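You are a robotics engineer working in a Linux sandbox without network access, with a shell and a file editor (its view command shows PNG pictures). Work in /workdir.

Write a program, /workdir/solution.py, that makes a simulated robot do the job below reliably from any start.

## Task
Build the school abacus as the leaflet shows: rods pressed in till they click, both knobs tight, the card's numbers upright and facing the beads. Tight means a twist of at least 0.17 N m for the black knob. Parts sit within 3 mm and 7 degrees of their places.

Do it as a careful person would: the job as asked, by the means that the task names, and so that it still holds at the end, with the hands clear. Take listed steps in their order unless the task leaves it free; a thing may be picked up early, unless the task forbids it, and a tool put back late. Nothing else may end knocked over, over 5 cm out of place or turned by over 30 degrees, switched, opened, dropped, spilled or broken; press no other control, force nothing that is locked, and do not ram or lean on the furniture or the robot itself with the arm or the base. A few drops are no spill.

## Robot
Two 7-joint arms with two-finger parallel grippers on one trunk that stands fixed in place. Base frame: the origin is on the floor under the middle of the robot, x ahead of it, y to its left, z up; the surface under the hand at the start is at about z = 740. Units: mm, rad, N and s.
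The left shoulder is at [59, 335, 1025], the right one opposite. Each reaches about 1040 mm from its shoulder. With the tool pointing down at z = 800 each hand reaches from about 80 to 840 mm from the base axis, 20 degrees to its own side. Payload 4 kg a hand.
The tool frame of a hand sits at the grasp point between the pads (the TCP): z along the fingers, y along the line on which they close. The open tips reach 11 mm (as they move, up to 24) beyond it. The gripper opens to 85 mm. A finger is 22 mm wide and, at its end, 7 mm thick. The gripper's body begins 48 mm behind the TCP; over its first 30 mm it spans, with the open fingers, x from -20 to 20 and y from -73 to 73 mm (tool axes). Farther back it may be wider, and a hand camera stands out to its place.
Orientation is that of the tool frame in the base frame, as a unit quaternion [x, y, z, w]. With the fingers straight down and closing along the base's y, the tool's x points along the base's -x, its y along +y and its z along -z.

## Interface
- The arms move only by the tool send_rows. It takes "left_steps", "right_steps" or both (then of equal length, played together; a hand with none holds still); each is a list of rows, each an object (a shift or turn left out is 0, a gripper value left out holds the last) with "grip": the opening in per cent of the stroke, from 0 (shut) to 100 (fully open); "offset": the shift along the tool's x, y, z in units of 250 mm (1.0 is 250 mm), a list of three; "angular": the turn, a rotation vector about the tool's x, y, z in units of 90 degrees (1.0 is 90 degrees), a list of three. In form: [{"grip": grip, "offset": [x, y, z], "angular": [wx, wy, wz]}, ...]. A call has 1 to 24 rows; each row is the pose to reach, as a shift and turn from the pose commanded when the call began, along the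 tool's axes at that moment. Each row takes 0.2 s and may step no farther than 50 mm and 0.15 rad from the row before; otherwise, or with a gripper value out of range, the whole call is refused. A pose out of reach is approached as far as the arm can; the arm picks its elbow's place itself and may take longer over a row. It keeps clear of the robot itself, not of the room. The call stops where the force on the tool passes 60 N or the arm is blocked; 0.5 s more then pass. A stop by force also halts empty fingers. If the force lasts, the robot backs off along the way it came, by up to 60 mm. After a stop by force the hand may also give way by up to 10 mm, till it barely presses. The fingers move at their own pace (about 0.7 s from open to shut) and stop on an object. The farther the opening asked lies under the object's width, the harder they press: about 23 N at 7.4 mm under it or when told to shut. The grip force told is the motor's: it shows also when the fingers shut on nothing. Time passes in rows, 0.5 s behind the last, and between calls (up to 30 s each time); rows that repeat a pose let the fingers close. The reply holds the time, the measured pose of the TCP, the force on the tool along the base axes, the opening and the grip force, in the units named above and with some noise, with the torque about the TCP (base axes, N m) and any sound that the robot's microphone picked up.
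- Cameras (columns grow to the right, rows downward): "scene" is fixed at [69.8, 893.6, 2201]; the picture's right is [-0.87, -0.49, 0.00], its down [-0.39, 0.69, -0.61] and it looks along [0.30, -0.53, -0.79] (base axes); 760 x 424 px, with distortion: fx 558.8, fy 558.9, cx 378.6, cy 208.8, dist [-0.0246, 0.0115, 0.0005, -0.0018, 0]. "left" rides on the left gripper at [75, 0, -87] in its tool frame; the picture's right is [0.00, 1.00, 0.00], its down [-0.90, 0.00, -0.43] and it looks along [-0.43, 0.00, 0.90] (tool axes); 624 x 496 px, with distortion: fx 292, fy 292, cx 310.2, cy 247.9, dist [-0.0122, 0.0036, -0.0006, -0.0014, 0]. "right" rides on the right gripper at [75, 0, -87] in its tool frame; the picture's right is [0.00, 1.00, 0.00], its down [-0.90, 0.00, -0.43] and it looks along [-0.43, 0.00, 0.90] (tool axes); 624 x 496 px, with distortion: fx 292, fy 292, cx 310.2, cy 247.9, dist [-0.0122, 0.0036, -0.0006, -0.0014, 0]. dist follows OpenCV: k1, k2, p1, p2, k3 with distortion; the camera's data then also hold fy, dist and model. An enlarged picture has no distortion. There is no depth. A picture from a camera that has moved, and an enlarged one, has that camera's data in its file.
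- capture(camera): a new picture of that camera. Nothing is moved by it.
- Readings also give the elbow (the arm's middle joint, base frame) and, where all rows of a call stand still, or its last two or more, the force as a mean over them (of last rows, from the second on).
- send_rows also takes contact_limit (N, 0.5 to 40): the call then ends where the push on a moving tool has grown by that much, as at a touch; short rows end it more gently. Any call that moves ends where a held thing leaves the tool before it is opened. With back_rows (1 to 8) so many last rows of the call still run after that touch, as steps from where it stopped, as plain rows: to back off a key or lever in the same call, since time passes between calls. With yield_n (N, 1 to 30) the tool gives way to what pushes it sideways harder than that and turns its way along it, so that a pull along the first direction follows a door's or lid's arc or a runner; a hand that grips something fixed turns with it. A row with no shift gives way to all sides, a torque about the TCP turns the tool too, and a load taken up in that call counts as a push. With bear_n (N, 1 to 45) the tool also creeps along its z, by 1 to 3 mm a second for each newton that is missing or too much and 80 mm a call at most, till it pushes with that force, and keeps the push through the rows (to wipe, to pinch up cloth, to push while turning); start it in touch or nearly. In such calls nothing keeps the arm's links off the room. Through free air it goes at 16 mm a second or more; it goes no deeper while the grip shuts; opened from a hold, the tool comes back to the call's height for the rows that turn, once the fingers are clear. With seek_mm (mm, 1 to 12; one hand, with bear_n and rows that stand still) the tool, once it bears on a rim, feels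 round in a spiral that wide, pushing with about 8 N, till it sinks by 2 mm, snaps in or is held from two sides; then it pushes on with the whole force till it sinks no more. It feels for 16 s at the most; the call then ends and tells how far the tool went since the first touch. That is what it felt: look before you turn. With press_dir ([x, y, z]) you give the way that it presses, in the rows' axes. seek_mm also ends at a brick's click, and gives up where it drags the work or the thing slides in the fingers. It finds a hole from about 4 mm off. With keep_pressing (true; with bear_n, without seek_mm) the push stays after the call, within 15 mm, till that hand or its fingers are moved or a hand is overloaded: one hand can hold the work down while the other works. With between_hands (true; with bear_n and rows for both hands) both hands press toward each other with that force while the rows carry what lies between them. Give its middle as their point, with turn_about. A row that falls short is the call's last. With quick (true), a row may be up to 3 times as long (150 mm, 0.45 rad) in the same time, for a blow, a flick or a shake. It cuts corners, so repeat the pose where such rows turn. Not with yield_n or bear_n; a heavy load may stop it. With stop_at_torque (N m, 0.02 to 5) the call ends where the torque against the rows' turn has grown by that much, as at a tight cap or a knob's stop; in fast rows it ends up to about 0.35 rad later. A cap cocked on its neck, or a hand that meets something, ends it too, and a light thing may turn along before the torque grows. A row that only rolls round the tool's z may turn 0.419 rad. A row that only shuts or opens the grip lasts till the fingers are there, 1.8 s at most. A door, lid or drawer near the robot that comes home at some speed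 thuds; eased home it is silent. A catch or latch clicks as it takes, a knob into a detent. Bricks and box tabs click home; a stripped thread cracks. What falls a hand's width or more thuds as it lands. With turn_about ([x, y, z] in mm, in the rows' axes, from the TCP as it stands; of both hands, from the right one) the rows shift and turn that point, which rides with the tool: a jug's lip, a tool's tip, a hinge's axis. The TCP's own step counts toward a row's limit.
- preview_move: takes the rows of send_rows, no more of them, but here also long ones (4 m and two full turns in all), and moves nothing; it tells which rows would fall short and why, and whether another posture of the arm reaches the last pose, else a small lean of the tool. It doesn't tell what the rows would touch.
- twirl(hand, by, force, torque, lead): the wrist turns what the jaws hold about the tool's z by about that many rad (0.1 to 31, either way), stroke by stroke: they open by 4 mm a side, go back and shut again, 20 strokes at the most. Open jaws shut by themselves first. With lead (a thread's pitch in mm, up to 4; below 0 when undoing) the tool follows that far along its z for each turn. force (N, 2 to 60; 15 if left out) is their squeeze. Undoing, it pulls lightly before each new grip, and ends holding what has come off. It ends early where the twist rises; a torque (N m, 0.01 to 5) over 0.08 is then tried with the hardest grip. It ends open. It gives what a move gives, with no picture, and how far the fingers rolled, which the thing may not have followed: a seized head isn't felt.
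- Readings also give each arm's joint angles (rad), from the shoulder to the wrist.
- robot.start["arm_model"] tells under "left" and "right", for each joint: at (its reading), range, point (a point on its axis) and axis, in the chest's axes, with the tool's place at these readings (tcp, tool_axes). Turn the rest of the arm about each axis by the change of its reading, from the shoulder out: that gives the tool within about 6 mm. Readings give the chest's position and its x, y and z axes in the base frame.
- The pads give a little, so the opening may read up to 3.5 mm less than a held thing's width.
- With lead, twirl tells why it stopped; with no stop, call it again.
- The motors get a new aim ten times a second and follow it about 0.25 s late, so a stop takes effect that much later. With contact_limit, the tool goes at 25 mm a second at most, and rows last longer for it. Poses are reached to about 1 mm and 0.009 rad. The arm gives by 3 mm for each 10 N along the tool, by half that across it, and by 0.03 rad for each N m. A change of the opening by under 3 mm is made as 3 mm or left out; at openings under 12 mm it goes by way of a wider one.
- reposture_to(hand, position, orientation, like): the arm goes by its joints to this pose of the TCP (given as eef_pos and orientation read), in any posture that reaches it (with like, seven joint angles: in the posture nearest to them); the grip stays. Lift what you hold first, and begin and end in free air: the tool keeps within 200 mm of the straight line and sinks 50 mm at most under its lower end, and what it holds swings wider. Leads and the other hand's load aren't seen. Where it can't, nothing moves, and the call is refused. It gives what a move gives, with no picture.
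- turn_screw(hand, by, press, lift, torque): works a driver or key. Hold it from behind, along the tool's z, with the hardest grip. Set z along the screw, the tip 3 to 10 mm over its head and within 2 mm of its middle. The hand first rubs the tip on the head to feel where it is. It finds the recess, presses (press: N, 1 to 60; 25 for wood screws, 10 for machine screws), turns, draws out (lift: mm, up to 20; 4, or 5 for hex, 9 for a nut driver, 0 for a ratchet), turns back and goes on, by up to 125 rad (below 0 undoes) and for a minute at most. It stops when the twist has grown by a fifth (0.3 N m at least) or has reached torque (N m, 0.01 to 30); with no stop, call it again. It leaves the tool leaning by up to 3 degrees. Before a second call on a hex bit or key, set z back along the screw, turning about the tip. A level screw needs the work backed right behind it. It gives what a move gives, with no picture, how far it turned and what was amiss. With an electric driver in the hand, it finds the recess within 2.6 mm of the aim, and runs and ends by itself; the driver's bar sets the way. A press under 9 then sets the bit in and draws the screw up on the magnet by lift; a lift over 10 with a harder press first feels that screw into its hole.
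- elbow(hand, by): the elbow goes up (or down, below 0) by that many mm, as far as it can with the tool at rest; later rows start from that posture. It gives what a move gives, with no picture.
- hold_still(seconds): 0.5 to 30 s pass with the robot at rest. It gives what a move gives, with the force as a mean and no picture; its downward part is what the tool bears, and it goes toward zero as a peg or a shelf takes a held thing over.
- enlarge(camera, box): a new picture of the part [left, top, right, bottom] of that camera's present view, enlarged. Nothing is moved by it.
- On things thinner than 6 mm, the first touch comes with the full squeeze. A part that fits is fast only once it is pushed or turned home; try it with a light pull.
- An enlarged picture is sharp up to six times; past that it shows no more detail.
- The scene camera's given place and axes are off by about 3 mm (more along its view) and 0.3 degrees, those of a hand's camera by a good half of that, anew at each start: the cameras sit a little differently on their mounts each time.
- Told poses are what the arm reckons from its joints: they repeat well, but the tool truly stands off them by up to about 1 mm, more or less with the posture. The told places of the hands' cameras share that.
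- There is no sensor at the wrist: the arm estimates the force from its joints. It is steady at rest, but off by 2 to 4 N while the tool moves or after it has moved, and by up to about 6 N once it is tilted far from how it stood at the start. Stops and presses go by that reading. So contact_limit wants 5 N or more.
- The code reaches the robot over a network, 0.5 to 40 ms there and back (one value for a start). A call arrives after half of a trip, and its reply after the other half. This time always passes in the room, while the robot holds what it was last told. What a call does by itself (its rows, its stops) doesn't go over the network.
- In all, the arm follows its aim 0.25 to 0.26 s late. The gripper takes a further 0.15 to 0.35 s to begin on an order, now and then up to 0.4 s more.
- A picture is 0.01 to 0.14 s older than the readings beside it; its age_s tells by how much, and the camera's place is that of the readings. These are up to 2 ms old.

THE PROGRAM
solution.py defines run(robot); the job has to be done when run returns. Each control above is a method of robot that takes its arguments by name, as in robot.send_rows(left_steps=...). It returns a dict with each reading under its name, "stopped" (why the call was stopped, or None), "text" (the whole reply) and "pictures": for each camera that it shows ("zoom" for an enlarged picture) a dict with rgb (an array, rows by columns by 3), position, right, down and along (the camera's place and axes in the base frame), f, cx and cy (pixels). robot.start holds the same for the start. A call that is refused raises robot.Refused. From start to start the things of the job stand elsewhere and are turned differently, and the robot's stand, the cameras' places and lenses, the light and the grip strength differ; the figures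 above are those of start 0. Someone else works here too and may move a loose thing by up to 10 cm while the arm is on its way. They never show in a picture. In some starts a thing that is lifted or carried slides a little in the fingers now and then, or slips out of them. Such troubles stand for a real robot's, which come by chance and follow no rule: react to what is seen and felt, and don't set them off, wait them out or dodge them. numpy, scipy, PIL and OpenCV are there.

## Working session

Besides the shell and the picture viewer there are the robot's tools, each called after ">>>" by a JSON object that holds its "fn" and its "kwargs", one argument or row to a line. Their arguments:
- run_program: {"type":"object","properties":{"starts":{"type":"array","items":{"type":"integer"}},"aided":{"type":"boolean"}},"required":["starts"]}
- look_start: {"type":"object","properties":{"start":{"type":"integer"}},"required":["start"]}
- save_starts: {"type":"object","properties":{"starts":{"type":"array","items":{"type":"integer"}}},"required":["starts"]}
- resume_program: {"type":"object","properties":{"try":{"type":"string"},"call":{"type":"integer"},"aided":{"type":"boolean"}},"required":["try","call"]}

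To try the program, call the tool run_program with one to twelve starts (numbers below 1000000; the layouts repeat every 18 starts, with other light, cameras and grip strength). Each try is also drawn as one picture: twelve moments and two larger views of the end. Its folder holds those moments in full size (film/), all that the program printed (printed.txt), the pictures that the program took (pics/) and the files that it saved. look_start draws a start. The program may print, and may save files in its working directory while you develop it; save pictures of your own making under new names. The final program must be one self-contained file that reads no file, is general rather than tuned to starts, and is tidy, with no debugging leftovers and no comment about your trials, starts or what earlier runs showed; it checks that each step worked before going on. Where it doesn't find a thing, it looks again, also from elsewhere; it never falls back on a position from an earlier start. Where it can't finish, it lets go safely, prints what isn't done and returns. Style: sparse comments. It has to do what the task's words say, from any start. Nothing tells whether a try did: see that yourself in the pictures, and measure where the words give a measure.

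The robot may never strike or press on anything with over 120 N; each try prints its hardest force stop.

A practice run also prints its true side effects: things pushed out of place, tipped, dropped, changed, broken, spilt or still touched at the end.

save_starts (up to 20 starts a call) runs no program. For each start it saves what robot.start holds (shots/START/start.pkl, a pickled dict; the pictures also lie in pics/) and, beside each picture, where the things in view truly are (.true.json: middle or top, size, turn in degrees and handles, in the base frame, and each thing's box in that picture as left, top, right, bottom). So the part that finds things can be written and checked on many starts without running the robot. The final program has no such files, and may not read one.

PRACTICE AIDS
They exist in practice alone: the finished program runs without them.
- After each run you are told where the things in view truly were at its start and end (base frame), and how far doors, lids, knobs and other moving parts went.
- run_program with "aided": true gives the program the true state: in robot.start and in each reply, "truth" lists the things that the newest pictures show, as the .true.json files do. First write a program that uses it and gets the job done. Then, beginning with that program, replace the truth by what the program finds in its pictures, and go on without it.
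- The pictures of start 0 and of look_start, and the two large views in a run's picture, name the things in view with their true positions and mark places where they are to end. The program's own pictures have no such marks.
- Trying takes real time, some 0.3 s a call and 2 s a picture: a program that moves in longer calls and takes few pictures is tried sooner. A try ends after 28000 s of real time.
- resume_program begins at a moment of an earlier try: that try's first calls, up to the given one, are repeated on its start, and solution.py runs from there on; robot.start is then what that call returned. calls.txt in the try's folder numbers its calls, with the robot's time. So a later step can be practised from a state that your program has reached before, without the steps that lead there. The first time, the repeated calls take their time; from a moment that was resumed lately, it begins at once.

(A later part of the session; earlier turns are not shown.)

```bash
cd /workdir && cat src/a_motion.py src/b_vision4.py src/e_plan.py
```

```text
import math
from collections import namedtuple
from functools import lru_cache
from itertools import product

import cv2
import numpy as np
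from scipy.ndimage import maximum_filter1d
from scipy.optimize import least_squares
from scipy.spatial.transform import Rotation

UP = np.array([0.0, 0.0, 1.0])
DEG = math.pi / 180

# Robot
WRIST_BACK, REACH = 309.5, 712.0
STROKE = 85.0
CLEAR_OF_FINGERS = 0.12

# yaw: the bearing of the camera's side of the tool; lean > 0 tips the fingers toward that side.
Pose = namedtuple("Pose", "p yaw lean")


class Trouble(Exception):
    """A step did not come off."""


class Missed(Trouble):
    """The fingers did not find the part."""


class Dropped(Trouble):
    """The part has left the fingers."""


def vec(*values):
    return np.array(values, float)


def unit(v):
    return v / np.linalg.norm(v, axis=-1, keepdims=True)


def wrap(angle):
    return (angle + math.pi) % math.tau - math.pi


def heading(yaw):
    return vec(math.cos(yaw), math.sin(yaw), 0)


def circle(count):
    angles = np.arange(count) * math.tau / count
    return np.column_stack([np.cos(angles), np.sin(angles), np.zeros(count)])


def tool_axes(yaw, lean):
    ahead = heading(yaw)
    x = math.cos(lean) * ahead + math.sin(lean) * UP
    z = math.sin(lean) * ahead - math.cos(lean) * UP
    return np.column_stack([x, np.cross(z, x), z])


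def shifted(pose, shift):
    return pose._replace(p=pose.p + shift)


def holding(p, yaw, lean, hold):
    """The pose at which the point hold of the tool lies at p."""
    return Pose(p - tool_axes(yaw, lean) @ hold, yaw, lean)


def between(first, last, step, turn):
    angle = math.hypot(last.yaw - first.yaw, last.lean - first.lean)
    count = max(1, math.ceil(max(np.linalg.norm(last.p - first.p) / step, angle / turn)))
    return [Pose(*(a + (b - a) * k / count for a, b in zip(first, last))) for k in range(count + 1)]


def tip_reach(gap):
    return float(np.interp(gap, [0, 20, 28, 35, 45, 60, 85], [24, 24, 23.6, 22.8, 21.5, 18.6, 11]))


class Arm:
    """One arm; it keeps track of the commanded pose, from which all rows count."""

    def __init__(self, robot, side):
        self.robot, self.side = robot, side
        self.sign = 1 if side == "left" else -1
        chest = np.array(robot.start["chest position"])
        self.shoulder = chest + robot.start["arm_model"][side]["point"][1]
        self.heard = ""
        self.kit = None
        self.shunned = []
        self.read(robot.start)
        self.resync()
        picture = robot.start["pictures"][side]
        self.white = white_of(picture)
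        self.eye_turn, self.eye_shift = np.eye(3), np.zeros(3)
        self.lens = View(picture, self.white)
        self.eye_at, self.eye_axes = (self.lens.eye - self.p) @ self.axes, self.lens.axes @ self.axes

    def read(self, reply):
        self.reply = reply
        self.p = np.array(reply[self.side + "_eef_pos"], float)
        self.axes = Rotation.from_quat(reply[self.side + "_orientation"]).as_matrix()
        self.force = np.array(reply[self.side + "_contact_force"], float)
        self.gap = reply[self.side + "_finger_gap"]
        self.joints = reply[self.side + "_joint angles"]
        self.fell_short = "out of reach" in reply["text"]
        self.heard += "".join(s for s in reply["text"].splitlines() if s.startswith("heard"))
        return reply

    def resync(self):
        y, z = self.axes[:, 1], self.axes[:, 2]
        yaw = math.atan2(y[0], -y[1])
        # The last joint tells which way round the wrist is wound.
        wound = self.bearing(self.p) - self.sign * self.joints[6]
        self.aim = Pose(self.p.copy(), wound + wrap(yaw - wound), math.atan2(z @ heading(yaw), -z[2]))
        self.aim_axes = self.axes.copy()
        self.samples = 1

    def bearing(self, p):
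        return math.atan2(p[1] - self.shoulder[1], p[0] - self.shoulder[0])

    def strain(self, pose, slack=False):
        """How awkward a pose is for the arm; infinite where it is out of reach."""
        fingers = tool_axes(pose.yaw, pose.lean)[:, 2]
        bearing = self.bearing(pose.p)
        stretch = np.linalg.norm(pose.p - WRIST_BACK * fingers - self.shoulder)
        inward = -self.sign * (pose.yaw - bearing) / DEG
        outward = fingers @ heading(bearing)
        folded = np.interp(stretch, [450, 600, REACH], [0.75, 0.55, 0.25])
        if not (250 < stretch < REACH + 8 * slack and -125 - 10 * slack < inward < 178 + 15 * slack
                and outward > -folded - 0.08 * slack):
            return math.inf
        failures = sum(abs(pose.yaw - other.yaw) + 3 * abs(pose.lean - other.lean) < 0.45
                       and np.linalg.norm(pose.p - other.p) < 50 for other in self.shunned)
        return (max(0, stretch - 670) / 30 + max(0, abs(inward - 20) - 90) / 40
                + 3 * max(0, -outward - 0.15) + 4 * max(0, outward - 0.55) + 5 * failures)

    def effort(self, pose, lift):
        """The strain of working at a pose and of rising from it."""
        return max(self.strain(pose), self.strain(shifted(pose, lift * UP)))

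    def pixels(self, points, pose):
        """Where the points would lie in the picture from a pose, and whether they would all show."""
        sights = ((np.atleast_2d(points) - pose.p) @ tool_axes(pose.yaw, pose.lean) - self.eye_at) @ self.eye_axes.T
        flat = sights[:, :2] / np.maximum(sights[:, 2:], 1.0)
        shown = (np.abs(flat[:, 0]) < 0.95) & (flat[:, 1] > -0.75) & (flat[:, 1] < CLEAR_OF_FINGERS)
        return flat * self.lens.f + self.lens.K[:2, 2], bool(shown.all())

    def look(self, points=None):
        """A picture from the hand, enlarged to the points."""
        if points is None:
            picture = self.robot.capture(camera=self.side)["pictures"][self.side]
        else:
            pixels, _ = self.pixels(points, self.aim)
            size = vec(self.lens.width, self.lens.height)
            low, high = pixels.min(axis=0), pixels.max(axis=0)
            half = size * np.clip(((high - low) / size).max(), 1 / 6, 1) / 2
            middle = np.clip((low + high) / 2, half, size - half)
            box = [int(round(x)) for x in (*(middle - half), *(middle + half))]
            picture = self.robot.enlarge(camera=self.side, box=box)["pictures"]["zoom"]
        return View(picture, self.white, self.eye_turn, self.eye_shift)

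    def row(self, pose, gap=None):
        turn = Rotation.from_matrix(self.aim_axes.T @ tool_axes(pose.yaw, pose.lean)).as_rotvec()
        row = {"offset": (self.aim_axes.T @ (pose.p - self.aim.p) / 250).tolist(),
               "angular": (turn / (90 * DEG)).tolist()}
        if gap is not None:
            row["grip"] = float(np.clip(100 * gap / STROKE, 0, 100))
        return row

    def move(self, *goals, pace=40.0, gap=None, dwell=0, **options):
        """Go through the goals on straight lines; False if the arm was stopped or fell short."""
        path, last = [], self.aim
        for goal in goals:
            path += between(last, goal, pace, 0.125)[1:]
            if goal is not goals[-1]:
                path.append(goal)
            last = goal
        path += [last] * dwell
        while path:
            part, path, begin = path[:24], path[24:], self.aim
            rows = [self.row(pose, gap) for pose in part]
            reply = self.read(self.robot.send_rows(**{self.side + "_steps": rows}, **options))
            if reply["stopped"] or self.fell_short:
                self.resync()
                return False
            self.aim, self.aim_axes = part[-1], tool_axes(part[-1].yaw, part[-1].lean)
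            if np.linalg.norm(self.force) < 5 and np.linalg.norm(self.aim.p - begin.p) > 3:
                self.trim()
        return True

    def trim(self):
        """In free air the measured pose scatters round the commanded one."""
        self.samples = 1 if np.linalg.norm(self.p - self.aim.p) > 2.5 else min(self.samples + 1, 8)
        turn = Rotation.from_matrix(self.axes @ self.aim_axes.T).as_rotvec()
        self.aim = shifted(self.aim, (self.p - self.aim.p) / self.samples)
        self.aim_axes = Rotation.from_rotvec(turn / self.samples).as_matrix() @ self.aim_axes

    def grip(self, gap):
        rows = [{"grip": float(np.clip(100 * gap / STROKE, 0, 100))}]
        self.read(self.robot.send_rows(**{self.side + "_steps": rows}))

    def rise(self, by, **options):
        return self.move(shifted(self.aim, by * UP), **options)

    def lower(self, z, pace=2.0):
        """Sink gently to the height z or till a touch that repeats; the height reached."""
        for _ in range(12):
            before = self.p[2]
            if self.move(shifted(self.aim, (z - self.aim.p[2]) * UP), pace=pace, contact_limit=6) \
                    or before - self.p[2] < 1.0 or "left the tool" in self.reply["text"]:
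                break
            pace = 1.2
        return self.p[2]

    def twirl(self, by, **options):
        """Turn a knob on its thread; True if the twist stopped it."""
        reply = self.read(self.robot.twirl(hand=self.side, by=by, lead=math.copysign(PITCH, by), **options))
        self.resync()
        return "twist at the wrist rose" in reply["text"]

    def tangled(self):
        return self.joints[1] < -0.45 or self.joints[5] < 0

    def reposture(self, p):
        """By the joints to p, with the elbow up and the wrist unwound; False if there is no such way."""
        bearing = self.bearing(p)
        orientation = Rotation.from_matrix(tool_axes(bearing, 0.0)).as_quat()
        try:
            self.read(self.robot.reposture_to(hand=self.side, position=p.tolist(), orientation=orientation.tolist(),
                                              like=[-self.sign * bearing, 0.4, 0, 1.5, 0, 1.2, 0]))
        except self.robot.Refused:
            return False
        self.resync()
        return True


def shine(view, near):
    """The blue of a picture, in which steel stands out from wood, smoothed to suit things at that distance."""
    blur = 0.5 * view.f / np.linalg.norm(near - view.eye)
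    return cv2.GaussianBlur(np.log(view.rgb[..., 2] + 0.1), (0, 0), blur)


def match_rod(view, image, p, axis):
    """For each guess of a rod's middle and axis: how well it lies on a bright ridge of its length."""
    stations = np.concatenate([np.linspace(-42, 42, 22), [-52, -49, -46, 46, 49, 52]])
    line, normal = p[:, None] + stations[:, None] * axis[:, None], unit(np.cross(axis, view.eye - p))[:, None]
    across = np.array([view.sample(image, line + way * normal) for way in (-4.2, -2.6, -1, 0, 1, 2.6, 4.2)])
    ridge = np.clip(across[2:5].max(axis=0) - np.maximum(across[1], across[5]), -0.05, 0.2)
    outline = np.clip(across[[0, 6]] - across[[1, 5]], -0.05, 0.15).mean(axis=0)
    tint = np.ptp(view.sample(view.rgb, line), axis=2) / (view.sample(view.grey, line) + 0.05)
    fit = (ridge + outline * (ridge > 0.02)) * np.clip(1.6 - 6 * tint, 0, 1) * view.shows(line)
    return fit[:, :22].mean(axis=1) - 0.3 * np.maximum(fit[:, 22:], 0).mean(axis=1)


def rod_ends(p, axis):
    return p[..., None, :] + vec(-ROD_HALF, ROD_HALF)[:, None] * axis[..., None, :]


def refine_rod(views, ends, spread):
    """From guesses of a rod's two ends to the rod that fits the views best, and its score."""
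    images, rng = [shine(view, ends[0, 0]) for view in views], np.random.default_rng(0)
    for scale in 0.75 ** np.arange(9):
        p, axis = ends.mean(axis=1), unit(ends[:, 1] - ends[:, 0])
        score = np.mean([match_rod(*seen, p, axis) for seen in zip(views, images)], axis=0)
        best = np.argsort(-score)[:20]
        rod, p, axis = Thing("rod", p[best[0]], axis[best[0]]), p[best].repeat(15, 0), axis[best].repeat(15, 0)
        noise = scale * rng.standard_normal((len(p), 2, 4)) * (np.arange(len(p)) % 15 > 0)[:, None, None]
        ends = rod_ends(p + 10 * noise[:, 0, 3:] * axis, axis) + spread * noise[..., :3]
    return rod, float(score.max())


def spot_rods(view, kit):
    """Where a rod may lie in a picture, as if it lay on the tray; the likeliest place first."""
    grid, shown = top_view(view, kit, 1)
    ridges = cv2.morphologyEx(view.sample(shine(view, kit.origin), grid), cv2.MORPH_TOPHAT, disc(3)) > 0.11
    grey = view.sample(np.ptp(view.rgb, axis=2) / (view.grey + 0.05), grid) < 0.2
    lines = cv2.HoughLinesP((ridges & grey & shown).astype(np.uint8), 1, DEG, 20, minLineLength=28, maxLineGap=6)
    found = []
    for x1, y1, x2, y2 in [] if lines is None else lines.reshape(-1, 4):
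        ends = grid[[y1, y2], [x1, x2]]
        offsets = [(ends.mean(axis=0) - rod.p, rod.axis) for rod, _ in found]
        if not any(abs(far @ axis) < ROD_HALF and np.linalg.norm(np.cross(far, axis)) < 4 for far, axis in offsets):
            found.append(refine_rod([view], ends[None], vec(1.2, 1.2, 0)))
    return [rod for rod, score in sorted(found, key=lambda fit: -fit[1]) if score > 0.05 and kit.local(rod.p)[0] < 135]


def fit_rod(views, relief):
    """The rod that shows in all these close views; None unless its shape fits."""
    fits, heights = [], relief.kit.origin[2] + np.concatenate([np.arange(-32, 12, 2), np.arange(12, 70, 3)])
    for view in views:
        for rod in spot_rods(view, relief.kit)[:2]:
            pixels = view.project(rod_ends(rod.p, rod.axis))
            ends = np.array([view.on_level(pixels, z) for z in heights])
            fits.append(refine_rod(views, np.array(list(product(ends[:22, 0], ends[:, 1]))
                                                   + list(product(ends[22:, 0], ends[:22, 1]))), 1.0))
    rod, score = max(fits, key=lambda fit: fit[1], default=(None, 0))
    if score < 0.14 or abs(rod.axis[2]) > 0.9:
        return None
    # The shine lies over the rod's middle.
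    rod = rod._replace(p=rod.p - 2.4 * UP)
    floors = [floor for floor in relief.floors(rod.p) if abs(rod.p[2] - floor - 3) < 4 and abs(rod.axis[2]) < 0.075]
    return Thing("rod", vec(*rod.p[:2], max(floors) + 3), unit(rod.axis * (1, 1, 0))) if floors else rod


# hold: where the part lies in the tool's frame; gap: the opening with which the fingers come.
Grasp = namedtuple("Grasp", "cost arm pose hold gap width")
# above: the pose at which the part meets the rim of its seat; sink: how far the hand goes down from there.
Plan = namedtuple("Plan", "cost grasp above sink")
LEANS = [angle * DEG for angle in (0, 10, -10, 20, -20, 30, 40, -28, -35, 50)]
ROD_LEANS = np.arange(-35, 66, 5) * DEG
# The tilts (degrees) at which a part rests, from how far off it falls there, and what work is then left.
RESTS = {KNOB: ((0, 28, 0), (90, 18, 7), (180, 28, 14)), BEAD: ((0, 54, 0), (90, 8, 7), (180, 54, 0))}
# How far a long part may slide down in the fingers before it leaves them.
SLIDE = 40.0


def cheapest(options):
    return min((option for option in options if option and option.cost < math.inf),
               key=lambda option: option.cost, default=None)


def feasible(options):
    plan = cheapest(options)
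    if plan is None:
        raise Trouble("neither arm reaches the place")
    return plan


class Planner(Bench):
    """Chooses the arm and the hand's poses."""

    def all_yaws(self):
        return self.kit.yaw + np.arange(-225, 226, 15) * DEG

    def grasp(self, arm, thing, relief, lean, yaws, centred=False):
        """The best way to take a bead or knob at this lean, by its rim or by its faces."""
        best = Grasp(math.inf, arm, None, None, None, None)
        for yaw in yaws:
            skew = abs(thing.axis @ heading(yaw + 90 * DEG))
            if 0.45 < skew < 0.95:
                continue
            width = round(2 * extent(thing.kind, skew))
            tip = tip_reach(width)
            effort = arm.effort(holding(thing.p, yaw, lean, vec(0, 0, tip - 6.5)), 80) + 4 * min(skew, 1 - skew)
            for across, margin in product([0] if centred else [0, -3, 3, -6, 6], (5, 3, 1)):
                cost, gap = effort + abs(across) / 4 + (5 - margin) ** 2 / 6, width + 5 + margin
                if cost < best.cost:
                    pose = holding(thing.p, yaw, lean, vec(across, 0, tip - 6.5))
                    pose = shifted(pose, max(0, 0.7 - relief.room(pose, hand_points(width, gap), margin)) * UP)
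                    hold = (thing.p - pose.p) @ tool_axes(yaw, lean)
                    cost += (hold[2] - tip + 6.5) / 1.5
                    if cost < best.cost and tip - hold[2] > 0.3 and abs(hold[0]) < 7.5:
                        best = Grasp(cost, arm, pose, hold, gap, width)
        return best

    def plan_bead(self, thing):
        """From where a bead lies flat straight on to its rod."""
        relief, ahead = self.relief(thing.p, thing), self.relief()
        tip = self.kit.at(0, COLUMNS[thing.kind], ROD_W + 7)
        drop = ROD_W + 7 - 14 * self.stacks[thing.kind] - 8.5
        plans = []
        for arm, lean in product(self.arms, LEANS[:7]):
            if plans and cheapest(plans).cost < abs(lean) / (20 * DEG):
                continue
            grasp = self.grasp(arm, thing, relief, lean, self.all_yaws())
            for yaw in self.all_yaws() if grasp.pose else ():
                above = holding(tip, yaw, lean, grasp.hold)
                cost = grasp.cost + arm.effort(above, 20) + abs(lean) / (20 * DEG) + abs(yaw - grasp.pose.yaw) / 8
                if cost < math.inf:
                    sink = min(drop, ahead.room(above, hand_points(28, 36), 3) - 3)
                    if sink > 30:
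                        plans.append(Plan(cost + (drop - sink) / 20 + 0.5 * (arm in self.parked), grasp, above, sink))
        return cheapest(plans)

    def plan_knob(self, thing, v):
        """From where a knob stands upright straight on to the post at v."""
        relief, plans = self.relief(thing.p, thing), []
        for arm in self.arms:
            grasp = self.grasp(arm, thing, relief, 0.0, self.all_yaws(), centred=True)
            if grasp.pose:
                top = self.kit.at(0, v, STUD_W + 9)
                above = holding(top, arm.bearing(top) + arm.sign * 20 * DEG, 0.0, grasp.hold)
                plans.append(Plan(grasp.cost + 2 * arm.effort(above, 13), grasp, above, 3.5))
        return cheapest(plans)

    def plan_relay(self, thing, onward):
        """To a free place on the tray, turned so that it lies flat there, or at least nearer to that."""
        relief, options = self.relief(thing.p, thing), []
        near = (vec(0, 12, -12, 24, -24, 36, -36)[:, None] * DEG + math.tau * vec(-1, 0, 1)).ravel()
        ways = [self.all_yaws()] if abs(thing.axis[2]) > LEVEL else [
            wrap(math.atan2(thing.axis[1], thing.axis[0]) + quarter * 90 * DEG) + near for quarter in range(4)]
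        for arm, lean, yaws in product(self.arms, LEANS, ways):
            grasp = self.grasp(arm, thing, relief, lean, yaws)
            for down, (rest, basin, work) in product(LEANS if grasp.pose else (), RESTS[shape_of(thing.kind)]):
                axis = tool_axes(0, down) @ (thing.axis @ tool_axes(grasp.pose.yaw, lean))
                topple = (math.acos(np.clip(axis[2], -1, 1)) / DEG - rest) / basin
                if abs(topple) < 1:
                    cost = grasp.cost + 4 * topple ** 2 + work + (abs(lean) + abs(down)) / (50 * DEG)
                    options.append((cost, grasp, down, axis, rest if work else 0))
        plans = []
        for cost, *option in sorted(options, key=lambda option: option[0])[:40]:
            if not plans or cost < cheapest(plans).cost - 1:
                plan = self.free_place(thing, *option, onward)
                plans += [plan._replace(cost=plan.cost + cost)] if plan else []
        return cheapest(plans)

    def free_place(self, thing, grasp, lean, axis, rest, onward):
        """Where to let go of a held thing at this lean, at which it has that axis while the hand faces along x."""
        arm, relief = grasp.arm, self.relief(None, thing)
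        spots = self.kit.at([(u, v, TRAY_W) for u in range(-100, 101, 10) for v in range(-350, 351, 10)])
        spots = spots[relief.height(spots, 32) < spots[:, 2] + 1]
        _, first = np.unique(np.round(self.kit.local(spots) / 40), axis=0, return_index=True)
        skin = hand_points(grasp.width, 42)
        options = []
        for spot, yaw in product(spots[first], self.all_yaws()[::2]):
            pose = holding(spot + (extent(thing.kind, axis[2]) + 1) * UP, yaw, lean, grasp.hold)
            cost = arm.effort(pose, 80) + np.linalg.norm(spot - self.kit.origin) / 300 + abs(yaw - grasp.pose.yaw) / 8
            options.append((cost, spot, pose))
        barred = set()
        for cost, spot, pose in sorted(options, key=lambda option: option[0]):
            lack = max(0, 0.7 - relief.room(pose, skin, 8)) if cost < math.inf and tuple(spot) not in barred else 99
            if lack < 5:
                facing = wrap(pose.yaw + math.atan2(axis[1], axis[0]))
                after = Thing(thing.kind, spot + extent(thing.kind, math.cos(rest * DEG)) * UP,
                              heading(facing) if rest == 90 else UP)
                yaws = facing + vec(-math.pi, math.pi)
                if rest != 90 and not onward(after):
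                    barred.add(tuple(spot))
                elif rest != 90 or any(self.grasp(hand, after, relief, 30 * DEG, yaws).cost < 4 for hand in self.arms):
                    return Plan(cost + lack / 3, grasp, shifted(pose, (lack + 20) * UP), 20)
        return None

    def rod_grasps(self, rod, turn, offsets):
        """Ways to take a lying rod, each with the lean that then tilts it up by turn on the camera's side."""
        relief, options = self.relief(rod.p), []
        for arm, way, turns, after, offset in product(self.arms, (rod.axis, -rod.axis), (-1, 0, 1), ROD_LEANS, offsets):
            yaw, slant = math.atan2(way[1], way[0]) + turns * math.tau, after - turn
            pose = holding(rod.p + offset * way, yaw, slant + math.asin(way[2]), vec(0, 0, tip_reach(0) - 8))
            effort = arm.effort(pose, 80) if -36 * DEG < pose.lean < 66 * DEG else math.inf
            for gap, margin in ((18, 3), (13, 1)) if effort < math.inf else ():
                lack = max(0, -relief.room(pose, hand_points(6, gap), margin))
                bite = 8 * math.cos(slant) + 11 * abs(math.sin(slant)) - lack * math.hypot(*way[:2])
                if bite > 2.4:
                    hold = (rod.p - pose.p - lack * UP) @ tool_axes(yaw, pose.lean)
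                    # The tips come down on the floor, so as to reach under the rod's middle.
                    options.append((Grasp(effort + 3 - margin + 6 / bite, arm,
                                          shifted(pose, max(0, lack - 1.2) * UP), hold, gap, 6), after))
        return options

    def plan_rod(self, rod, colour):
        """From where a rod lies flat straight into its hole: the hand leans over by a right angle on the way."""
        relief, middle, plans = self.relief(), self.kit.at(0, COLUMNS[colour], ROD_HALF), []
        for up in (1, -1) if rod.axis[2] == 0 else ():
            for (grasp, lean), yaw in product(self.rod_grasps(rod, up * 90 * DEG, up * vec(14, 26)), self.all_yaws()):
                above = holding(middle, yaw, lean, grasp.hold)
                cost = grasp.cost + grasp.arm.effort(above, 60) + abs(yaw - grasp.pose.yaw) / 8
                plans.append(Plan(cost, grasp, above, 13))
        return next((plan for plan in sorted(plans, key=lambda plan: plan.cost)
                     if plan.cost < 7 and relief.room(plan.above, hand_points(17), 6) > 19), None)

    def plan_rod_relay(self, rod, colour):
        """To a free place on the tray from which a rod can be stood up."""
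        options = self.rod_grasps(rod, 0, (0, 12, -12, 24, -24, 33, -33, 42, -42))
        if not options:
            return None
        grasp, lean = min(options, key=lambda option: option[0].cost + 4 * abs(option[1]) + abs(option[0].hold[0]) / 15)
        relief, plans = self.relief(), []
        for u, v, yaw in product(range(-105, 126, 15), range(-330, 331, 30), self.all_yaws()[::2]):
            after = Thing("rod", self.kit.at(u, v, TRAY_W + 3), heading(yaw))
            line = after.p + np.outer(np.linspace(-45, 45, 7), after.axis)
            if relief.height(line, 16).max() < after.p[2] < relief.height(line).min() + 4:
                above = holding(after.p + 20 * UP, yaw, lean, grasp.hold)
                plans.append((Plan(grasp.arm.effort(above, 60) + math.hypot(u, v) / 300, grasp, above, 20), after))
        return next((plan for plan, after in sorted(plans, key=lambda option: option[0].cost) if plan.cost < 7
                     and relief.room(plan.above, hand_points(6, 26), 6) > 12 and self.plan_rod(after, colour)), None)

    def plan_carry(self, source, rim, sink, depth, gap, width, via=None):
        """For a part that is gripped across the kit's u at source, and set in from rim.

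        A rod goes by way of the point via and, being round, may be turned.
        """
        def effort(arm, pose, lift):
            return min(arm.effort(pose, lift + SLIDE), arm.effort(pose, lift) + 3)

        relief, hold, plans = self.relief(), vec(0, 0, depth), []
        for arm, side, lean in product(self.arms, (90 * DEG, -90 * DEG), LEANS[:7]):
            pose = holding(source.origin, source.yaw + side, lean, hold)
            cramped = relief.room(pose, hand_points(gap), 3) < 0
            grasp = Grasp(effort(arm, pose, 30) + abs(lean) / (15 * DEG) + 8 * cramped, arm, pose, hold, gap, width)
            for yaw in [rim.yaw + side] if via is None else self.all_yaws():
                above = holding(rim.origin, yaw, lean, hold)
                cost = grasp.cost + effort(arm, above, 15) + abs(yaw - pose.yaw) / 8
                cost += 0 if via is None else min(arm.effort(above._replace(p=via), SLIDE + 30), 3)
                if cost < math.inf and relief.room(above, hand_points(width + 11), 2) > sink + 2:
                    plans.append(Plan(cost, grasp, above, sink))
        return feasible(plans)

    def plan_touch(self, p):
        """To come down on a point with the shut fingers."""
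        hold = vec(0, 3.5, tip_reach(0))
        poses = [(arm, holding(p, arm.bearing(p) - arm.sign * 30 * DEG, lean, hold))
                 for arm in self.arms for lean in (0, 10 * DEG)]
        return feasible(Plan(arm.effort(pose, 20) + 10 * pose.lean + 0.5 * (arm in self.parked),
                             Grasp(0, arm, pose, hold, 0, 0), pose, 0) for arm, pose in poses)
```

```bash
cd /workdir && sed -n 1,60p src/b_vision.py && grep -n "def find_card" -B2 -A40 src/b_vision*.py && cat src/c_room.py && cat trace.py
```

```text
# The kit, in its own frame: origin in the middle of the row of holes on the base's top,
# u toward the card's slot, v toward the red rod, w up.
BASE_TOP = 774.0
TRAY_W, TABLE_W = -22.0, -34.0
COLUMNS = {"red": 72.0, "yellow": 24.0, "green": -24.0, "blue": -72.0}
BEADS = {"red": 3, "yellow": 2, "green": 4, "blue": 2}
TRAY, FAR = ((-132, 148), (-380, 380)), 400
POSTS, POST_W, STUD_W, ROD_W = (-118.0, 118.0), 71.0, 91.0, 78.0
HOLDER, HOLDER_HOLES = (-86.2, -270.4, 4.0), (-70.0, -23.33, 23.33, 70.0)
RAIL_REST, RAIL_HOLES = (-92.0, 0.0, -4.0), (-118.0, -72.0, -24.0, 24.0, 72.0, 118.0)
SLOT_U, SLOT_W = 35.5, -14.0
CARD_REST, CARD_PITCH, FIELDS_W = (88.7, -270.0, TRAY_W), 47.5, 112.7
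RAIL_W, KNOB_W, PITCH, ROD_HALF = 81.0, 99.0, 1.0, 46.0
FLOORS = (TABLE_W, TRAY_W, -10.0, -4.0, 0.0, 4.0)
PEGS = [(u, v) for u in (-95, -25, 45, 115) for v in (205, 268, 331)] + [(-13, -228), (-13, -306)]
LABEL_U, LABEL_W, LABEL_AREA = -22.85, 0.4, 310.0
TINT = {"red": 0.1, "yellow": 0.14, "green": 0.08, "blue": 0.08}
HUE_LEVEL = {"red": 0.46, "yellow": 0.56, "green": 0.2, "blue": 0.2}


# A round part: radius and height of its corners and their rounding; radius and height of a ring on its face.
Shape = namedtuple("Shape", "corners rounding ring width")
KNOB = Shape(((12.3, 5.2), (9.0, 9.0)), 0.0, (9.0, 8.7), 25.0)
BEAD = Shape(((9.3, 2.5),), 4.5, (5.3, 6.9), 28.0)
LEVEL = math.cos(13 * DEG)

# axis: the way that its top faces; None until it has been seen from close by.
Thing = namedtuple("Thing", "kind p axis")


class Kit(namedtuple("Kit", "origin yaw")):
    @property
    def axes(self):
        return np.column_stack([heading(self.yaw), heading(self.yaw + 90 * DEG), UP])

    def at(self, *local):
        return self.origin + np.array(local[0] if len(local) == 1 else local, float) @ self.axes.T

    def local(self, p):
        return (p - self.origin) @ self.axes


class View:
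    """A picture with its camera's geometry; white is the colour that the table has in this camera."""

    def __init__(self, picture, white, turn=np.eye(3), shift=np.zeros(3)):
        self.picture = picture
        told = np.array([picture["right"], picture["down"], picture["along"]], float)
        self.told = Rotation.from_matrix(told).as_matrix()
        self.axes = turn @ self.told
        self.eye = np.array(picture["position"]) + shift @ self.told
        self.f = picture["f"]
        self.K = np.array([[self.f, 0, picture["cx"]], [0, picture.get("fy", self.f), picture["cy"]], [0, 0, 1]])
        self.dist = np.array(picture.get("dist", np.zeros(5)), float)
        self.rgb = cv2.GaussianBlur((picture["rgb"] / white).astype(np.float32), (0, 0), 0.8)
        self.grey = self.rgb.mean(axis=2)
        self.height, self.width = self.grey.shape

src/b_vision3.py-70-
src/b_vision3.py-71-
src/b_vision3.py:72:def find_card(view, near):
src/b_vision3.py-73-    """The middle and the turn of the row of number fields on the card, which is about at near."""
src/b_vision3.py-74-    places, rays = (1.5 - np.arange(4)) * CARD_PITCH, []
src/b_vision3.py-75-    v, w = np.meshgrid(np.arange(-36, 36, 0.25), np.arange(-40, 40, 0.25))
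src/b_vision3.py-76-    for colour, place in zip(COLUMNS, places):
src/b_vision3.py-77-        grid = near.at(np.stack([0 * v, v + place, w], axis=-1))
src/b_vision3.py-78-        mask = (view.sample(view.hue(colour), grid) > 0) & view.shows(grid)
src/b_vision3.py-79-        mask = cv2.morphologyEx(mask.astype(np.uint8), cv2.MORPH_CLOSE, disc(8))
src/b_vision3.py-80-        hulls = [cv2.convexHull(c.astype(np.float32)) for c in blobs(mask, 4000)]
src/b_vision3.py-81-        fields = [cv2.moments(h) for h in hulls if 34 * 4 < np.ptp(h[:, 0, 0]) < 52 * 4]
src/b_vision3.py-82-        if not fields:
src/b_vision3.py-83-            return None
src/b_vision3.py-84-        m = max(fields, key=lambda m: m["m01"] / m["m00"])
src/b_vision3.py-85-        rays.append(unit(near.at(0, place - 36 + m["m10"] / m["m00"] / 4, m["m01"] / m["m00"] / 4 - 40) - view.eye))
src/b_vision3.py-86-
src/b_vision3.py-87-    def misfit(x):
src/b_vision3.py-88-        return np.cross(Kit(x[:3], x[3]).at(np.outer(places, (0, 1, 0))) - view.eye, rays).ravel()
src/b_vision3.py-89-
src/b_vision3.py-90-    fit = least_squares(misfit, [*near.origin, near.yaw])
src/b_vision3.py-91-    return Kit(fit.x[:3], fit.x[3]) if np.abs(fit.fun).max() < 1.5 else None
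src/b_vision3.py-92-
src/b_vision3.py-93-
src/b_vision3.py-94-def track(view, thing):
src/b_vision3.py-95-    """Shift a part on its level till it fits the picture; its middle and its score."""
src/b_vision3.py-96-    images, rng = edge_images(view, thing.kind), np.random.default_rng(0)
src/b_vision3.py-97-    best, spread = np.tile(thing.p, (15, 1)), vec(2, 2, 0)
src/b_vision3.py-98-    for blur in (2.0, 1.5, 1.1, 0.8, 0.6, 0.5, 0.5, 0.5):
src/b_vision3.py-99-        p = np.concatenate([best, best.repeat(19, axis=0) + spread * rng.standard_normal((285, 3))])
src/b_vision3.py-100-        score = match(view, images, thing.kind, p, np.tile(thing.axis, (len(p), 1)), blur)
src/b_vision3.py-101-        best, spread = p[np.argsort(-score)[:15]], 0.6 * spread
src/b_vision3.py-102-    return best[0], float(score.max())
src/b_vision3.py-103-
src/b_vision3.py-104-
src/b_vision3.py-105-def count_beads(view, kit, colour):
src/b_vision3.py-106-    """How many beads sit on a rod: the far side of each one's top shows over those under it."""
src/b_vision3.py-107-    foot, hue = kit.at(0, COLUMNS[colour], 0), view.hue(colour)
src/b_vision3.py-108-    away = math.atan2(*(foot - view.eye)[1::-1])
src/b_vision3.py-109-    ring = np.array([radius * heading(away + side * turn * DEG)
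src/b_vision3.py-110-                     for radius in (7, 8.5, 10) for side in (-1, 1) for turn in (35, 45, 55)])
src/b_vision3.py-111-    shares = [(view.sample(hue, foot + 14 * (k + 1) * UP + ring) > 0).mean() for k in range(BEADS[colour])]
src/b_vision3.py-112-    return next((k for k, share in enumerate(shares) if share < 0.4), len(shares))


def box_points(x, y, z, step):
    grid = np.stack(np.meshgrid(*(np.linspace(a, b, math.ceil((b - a) / step) + 1) for a, b in (x, y, z))), axis=-1)
    grid = grid.reshape(-1, 3)
    return grid[((grid == grid.min(axis=0)) | (grid == grid.max(axis=0))).any(axis=1)]


@lru_cache(maxsize=None)
def hand_points(*gaps):
    """The hand's skin in the tool's frame, with the fingers at each of these openings."""
    half = [box_points((-21, 21), (0, 48), (-100, -47), 7),
            box_points((-12, 12), (48, 72), (-100, -62), 7),
            box_points((-56, -30), (0, 21), (-126, -79), 7),
            box_points((30, 104), (0, 24), (-168, -81), 7)]
    ring = np.linspace(-90, 90, 21) * DEG
    half += [np.column_stack([46 * np.sin(ring), 46 * np.cos(ring), np.full(21, z)]) for z in range(-250, -90, 15)]
    for gap in gaps:
        inner, tip = gap / 2, tip_reach(gap)
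        half += [box_points((-11, 11), (inner, inner + 7.5), (tip - 8, tip), 3),
                 box_points((-11, 11), (inner, inner + 13.5), (tip - 42, tip - 6.5), 4),
                 box_points((-14, 14), (inner + 6, inner + 33), (tip - 60, tip - 41), 5),
                 box_points((-20, 20), (inner, inner + 22), (-50, tip - 58), 5)]
        half += [box_points((-9, 9), (y - 8, y), (z - 4, z), 5)
                 for y, z in np.linspace((inner + 33, tip - 44), (70, -62), 8)]
    half = np.concatenate(half)
    return np.concatenate([half, half * (1, -1, 1)])


class Relief:
    """The height of everything on the table, on a millimetre grid in the kit's frame."""
    LOW, SIZE = vec(-320, -700), (760, 1400)

    def __init__(self, kit, blocks, discs, open_to):
        self.kit, self.grown = kit, {}
        # Behind the tray stands the leaflet, leaning back.
        behind = np.clip(np.arange(self.SIZE[0]) + self.LOW[0] - open_to, 0, 130)
        self.top = np.repeat((TABLE_W + 2.1 * behind)[:, None], self.SIZE[1], axis=1).astype(np.float32)
        shapes = [(np.array(list(product(u, v)))[[0, 1, 3, 2]], w) for u, v, w in blocks]
        shapes += [(vec(u, v) + radius * circle(16)[:, :2], w) for u, v, radius, w in discs]
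        for outline, w in sorted(shapes, key=lambda shape: shape[1]):
            cv2.fillConvexPoly(self.top, np.round((outline - self.LOW)[:, ::-1]).astype(np.int32), float(w))

    def height(self, points, margin=0):
        if margin not in self.grown:
            self.grown[margin] = cv2.dilate(self.top, disc(margin))
        cells = np.round(self.kit.local(points)[..., :2] - self.LOW).astype(int)
        cells = np.clip(cells, 0, np.array(self.SIZE) - 1)
        return self.kit.origin[2] + self.grown[margin][cells[..., 0], cells[..., 1]]

    def floors(self, p):
        """The heights on which a part near p may lie."""
        around = self.height(p + 7 * circle(12)) - self.kit.origin[2]
        return [self.kit.origin[2] + w for w in FLOORS if (np.abs(around - w) < 0.01).any()]

    def room(self, pose, skin, margin):
        """How far the hand could sink from a pose, keeping that margin at its sides."""
        points = pose.p + skin @ tool_axes(pose.yaw, pose.lean).T
        return float((points[:, 2] - self.height(points, margin)).min())

    def sees(self, eye, points, margin=1):
        """The share of the points that nothing hides."""
        steps = np.arange(4.0, 200.0, 2.0)[:, None, None]
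        lines = points + steps * unit(eye - points)
        return float((lines[..., 2] > self.height(lines, margin)).all(axis=0).mean())


# ---- dev tracer
import time as _t, pickle as _pk
_T=open('trace.txt','w'); _LOG=[]; _J=[]; _S=dict(n=0,t=0,pic=None,truth=None,job=None,depth=0)
def _w(*a): print('%4d %5.0f'%(_S['n'],_S['t']),' '*_S['depth'],*a,file=_T,flush=True)
def _loc(p):
    k=_S['job'].kit
    return '(%.1f %.1f %.1f)'%tuple(k.local(np.array(p,float)) if k else p)
def _f(x):
    if isinstance(x,Thing): return '%s%s%s'%(x.kind,_loc(x.p),'' if x.axis is None else ' t%.0f/%.0f'%(math.acos(np.clip(x.axis[2],-1,1))/DEG,math.atan2(x.axis[1],x.axis[0])/DEG))
    if isinstance(x,Pose): return '%s y%.0f l%.0f'%(_loc(x.p),x.yaw/DEG,x.lean/DEG)
    if isinstance(x,Kit): return 'K%s %.2f'%(_loc(x.origin),x.yaw/DEG)
    if isinstance(x,Arm): return x.side[0]
    if isinstance(x,Grasp): return 'G[%s c%.1f %s hold%s gap%s]'%(x.arm.side[0],x.cost,_f(x.pose),np.round(x.hold,1),x.gap)
    if isinstance(x,Plan): return 'P[c%.1f %s above %s sink %s]'%(x.cost,_f(x.grasp),_f(x.above),x.sink and round(x.sink))
    if isinstance(x,(float,np.floating)): return '%.2f'%x
    if isinstance(x,(str,int)) or x is None: return str(x)
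    if isinstance(x,tuple): return ' '.join(map(_f,x))
    if isinstance(x,View): return 'pic%s'%x.no
    return '.'
class _Robot:
    def __init__(s,r): s._r=r; s.start=r.start; s.Refused=r.Refused
    def __getattr__(s,name):
        def call(**k):
            _S['n']+=1
            try: r=getattr(s._r,name)(**k)
            except s.Refused as e: _w('REFUSED',name,e); raise
            _S['t']=r.get('time_s',_S['t'])
            for sd in ('left','right'):
                j=r.get(sd+'_joint angles')
                if j and j!=_S.get(sd):
                    _J.append((_S['n'],sd,j,r[sd+'_eef_pos'],r[sd+'_orientation']))
                    if j[5]<0.25 and (_S.get(sd) or [0]*5+[1])[5]>=0.25: _w('WRIST',sd,np.round(j,2),_loc(r[sd+'_eef_pos']))
                    _S[sd]=j
            extra=[l for l in r['text'].split('\n') if l and not l.startswith(('left_','right_','chest','time_s'))]
            if r.get('pictures'):
                _S['truth']=r.get('truth')
            elif extra and not (len(extra)==1 and 'changed by as much as was asked' in extra[0]): _w('  !',name,' | '.join(extra)[:420])
            return r
        return call
_vi=View.__init__
def _view(s,picture,white,*a):
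    _vi(s,picture,white,*a); s.no=_S['n']; s.truth=_S['truth']
    _LOG.append(dict(no=s.no,white=white,eye=a,kit=_S['job'] and _S['job'].kit and tuple(_S['job'].kit),truth=s.truth,
        picture=dict(picture,rgb=cv2.imencode('.jpg',picture['rgb'],[1,97,cv2.IMWRITE_JPEG_SAMPLING_FACTOR,cv2.IMWRITE_JPEG_SAMPLING_FACTOR_444])[1]),
        arms=_S['job'] and {a.side:(a.p,a.axes,a.gap) for a in _S['job'].arms},notes=[]))
View.__init__=_view
def _note(view,*a):
    for e in _LOG[::-1]:
        if e['no']==view.no: e['notes'].append(a); return
def _plain(x): return [_plain(y) for y in x] if isinstance(x,(tuple,list)) else x if isinstance(x,(np.ndarray,str,float,int,type(None))) else None
def _wrapf(name):
    f=globals()[name]
    def g(*a,**k):
        r=f(*a,**k); views=[v for x in a for v in (x if isinstance(x,list) else [x]) if isinstance(v,View)]
        for v in views: _note(v,name,_plain(a),_plain(r))
        ex=''
        t=r[0] if isinstance(r,tuple) and isinstance(r[0],Thing) else r
        if name=='track': ex='d=%s'%np.round(r[0]-a[1].p,1)
        if isinstance(t,Thing) and views[-1].truth:
            T=[x for x in views[-1].truth if t.kind in x['name']]
            if T: x=min(T,key=lambda x:np.linalg.norm(t.p-x['centre'])); ex+=' err=%s t%s'%(np.round(t.p-x['centre'],1),x['tilt'])
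        _w(name,'pic%d'%views[0].no,'->',_f(r),ex); return r
    globals()[name]=g
def _wrapm(cls,name,post=None,pre=True):
    f=getattr(cls,name)
    def g(s,*a,**k):
        n0=_S['n']
        if pre: _w(name,*map(_f,a))
        _S['depth']+=pre
        try: r=f(s,*a,**k)
        except Exception as e: _w('XX',name,repr(e)); raise
        finally: _S['depth']-=pre
        if post and not (name=='survey_table' and _S['n']==n0): _w(name,'=',post(s,r,*a))
        return r
    setattr(cls,name,g)
for _n in ('fit_rod','fit_thing','track','find_holder','find_rail','find_card','count_beads'): _wrapf(_n)
for _n in ('attempt','take','carry','put_back','survey','untangle','inspect'): _wrapm(Job,_n)
_wrapm(Job,'feel_in',lambda s,r,*a:_loc(s.held.grasp.arm.p))
_wrapm(Job,'feel_height',lambda s,r,*a:_f(r),False)
_wrapm(Job,'orient',lambda s,r,arm,*a:'%s %s %.2f'%(arm.side,s.kit.origin.round(2),s.kit.yaw/DEG),False)
_wrapm(Job,'calibrate',lambda s,r,arm:'%s %s %s %.2f'%(arm.side,arm.eye_shift.round(1),s.kit.origin.round(2),s.kit.yaw/DEG),False)
_wrapm(Job,'survey_table',lambda s,r:' '.join(map(_f,s.loose)),False)
for _n in ('plan_relay','plan_rod_relay','find_rod'): _wrapm(Job,_n,lambda s,r,*a:_f(r),False)
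_sr=spot_rods
def spot_rods(view,kit):
    r=_sr(view,kit); _w('spot_rods','pic%d'%view.no,*map(_f,r)); return r
_wrapm(Arm,'lower',lambda s,r,z,*a:'%s z%.1f (asked %.1f) F%s gap%.1f'%(_loc(s.p),r,z,s.force,s.gap),False)
_wrapm(Arm,'grip',lambda s,r,g:'%s -> %.1f at %s F%s'%(g,s.gap,_loc(s.p),s.force),False)
_ji=Job.__init__
def _job(s,robot): _ji(s,robot); _S['job']=s
Job.__init__=_job
_run=run
def run(robot):
    t0=_t.time()
    try: _run(_Robot(robot))
    finally:
        _pk.dump(_LOG,open('log.pkl','wb')); _pk.dump(_J,open('joints.pkl','wb')); print('real',round(_t.time()-t0),'sim',_S['t'],'calls',_S['n'])
```

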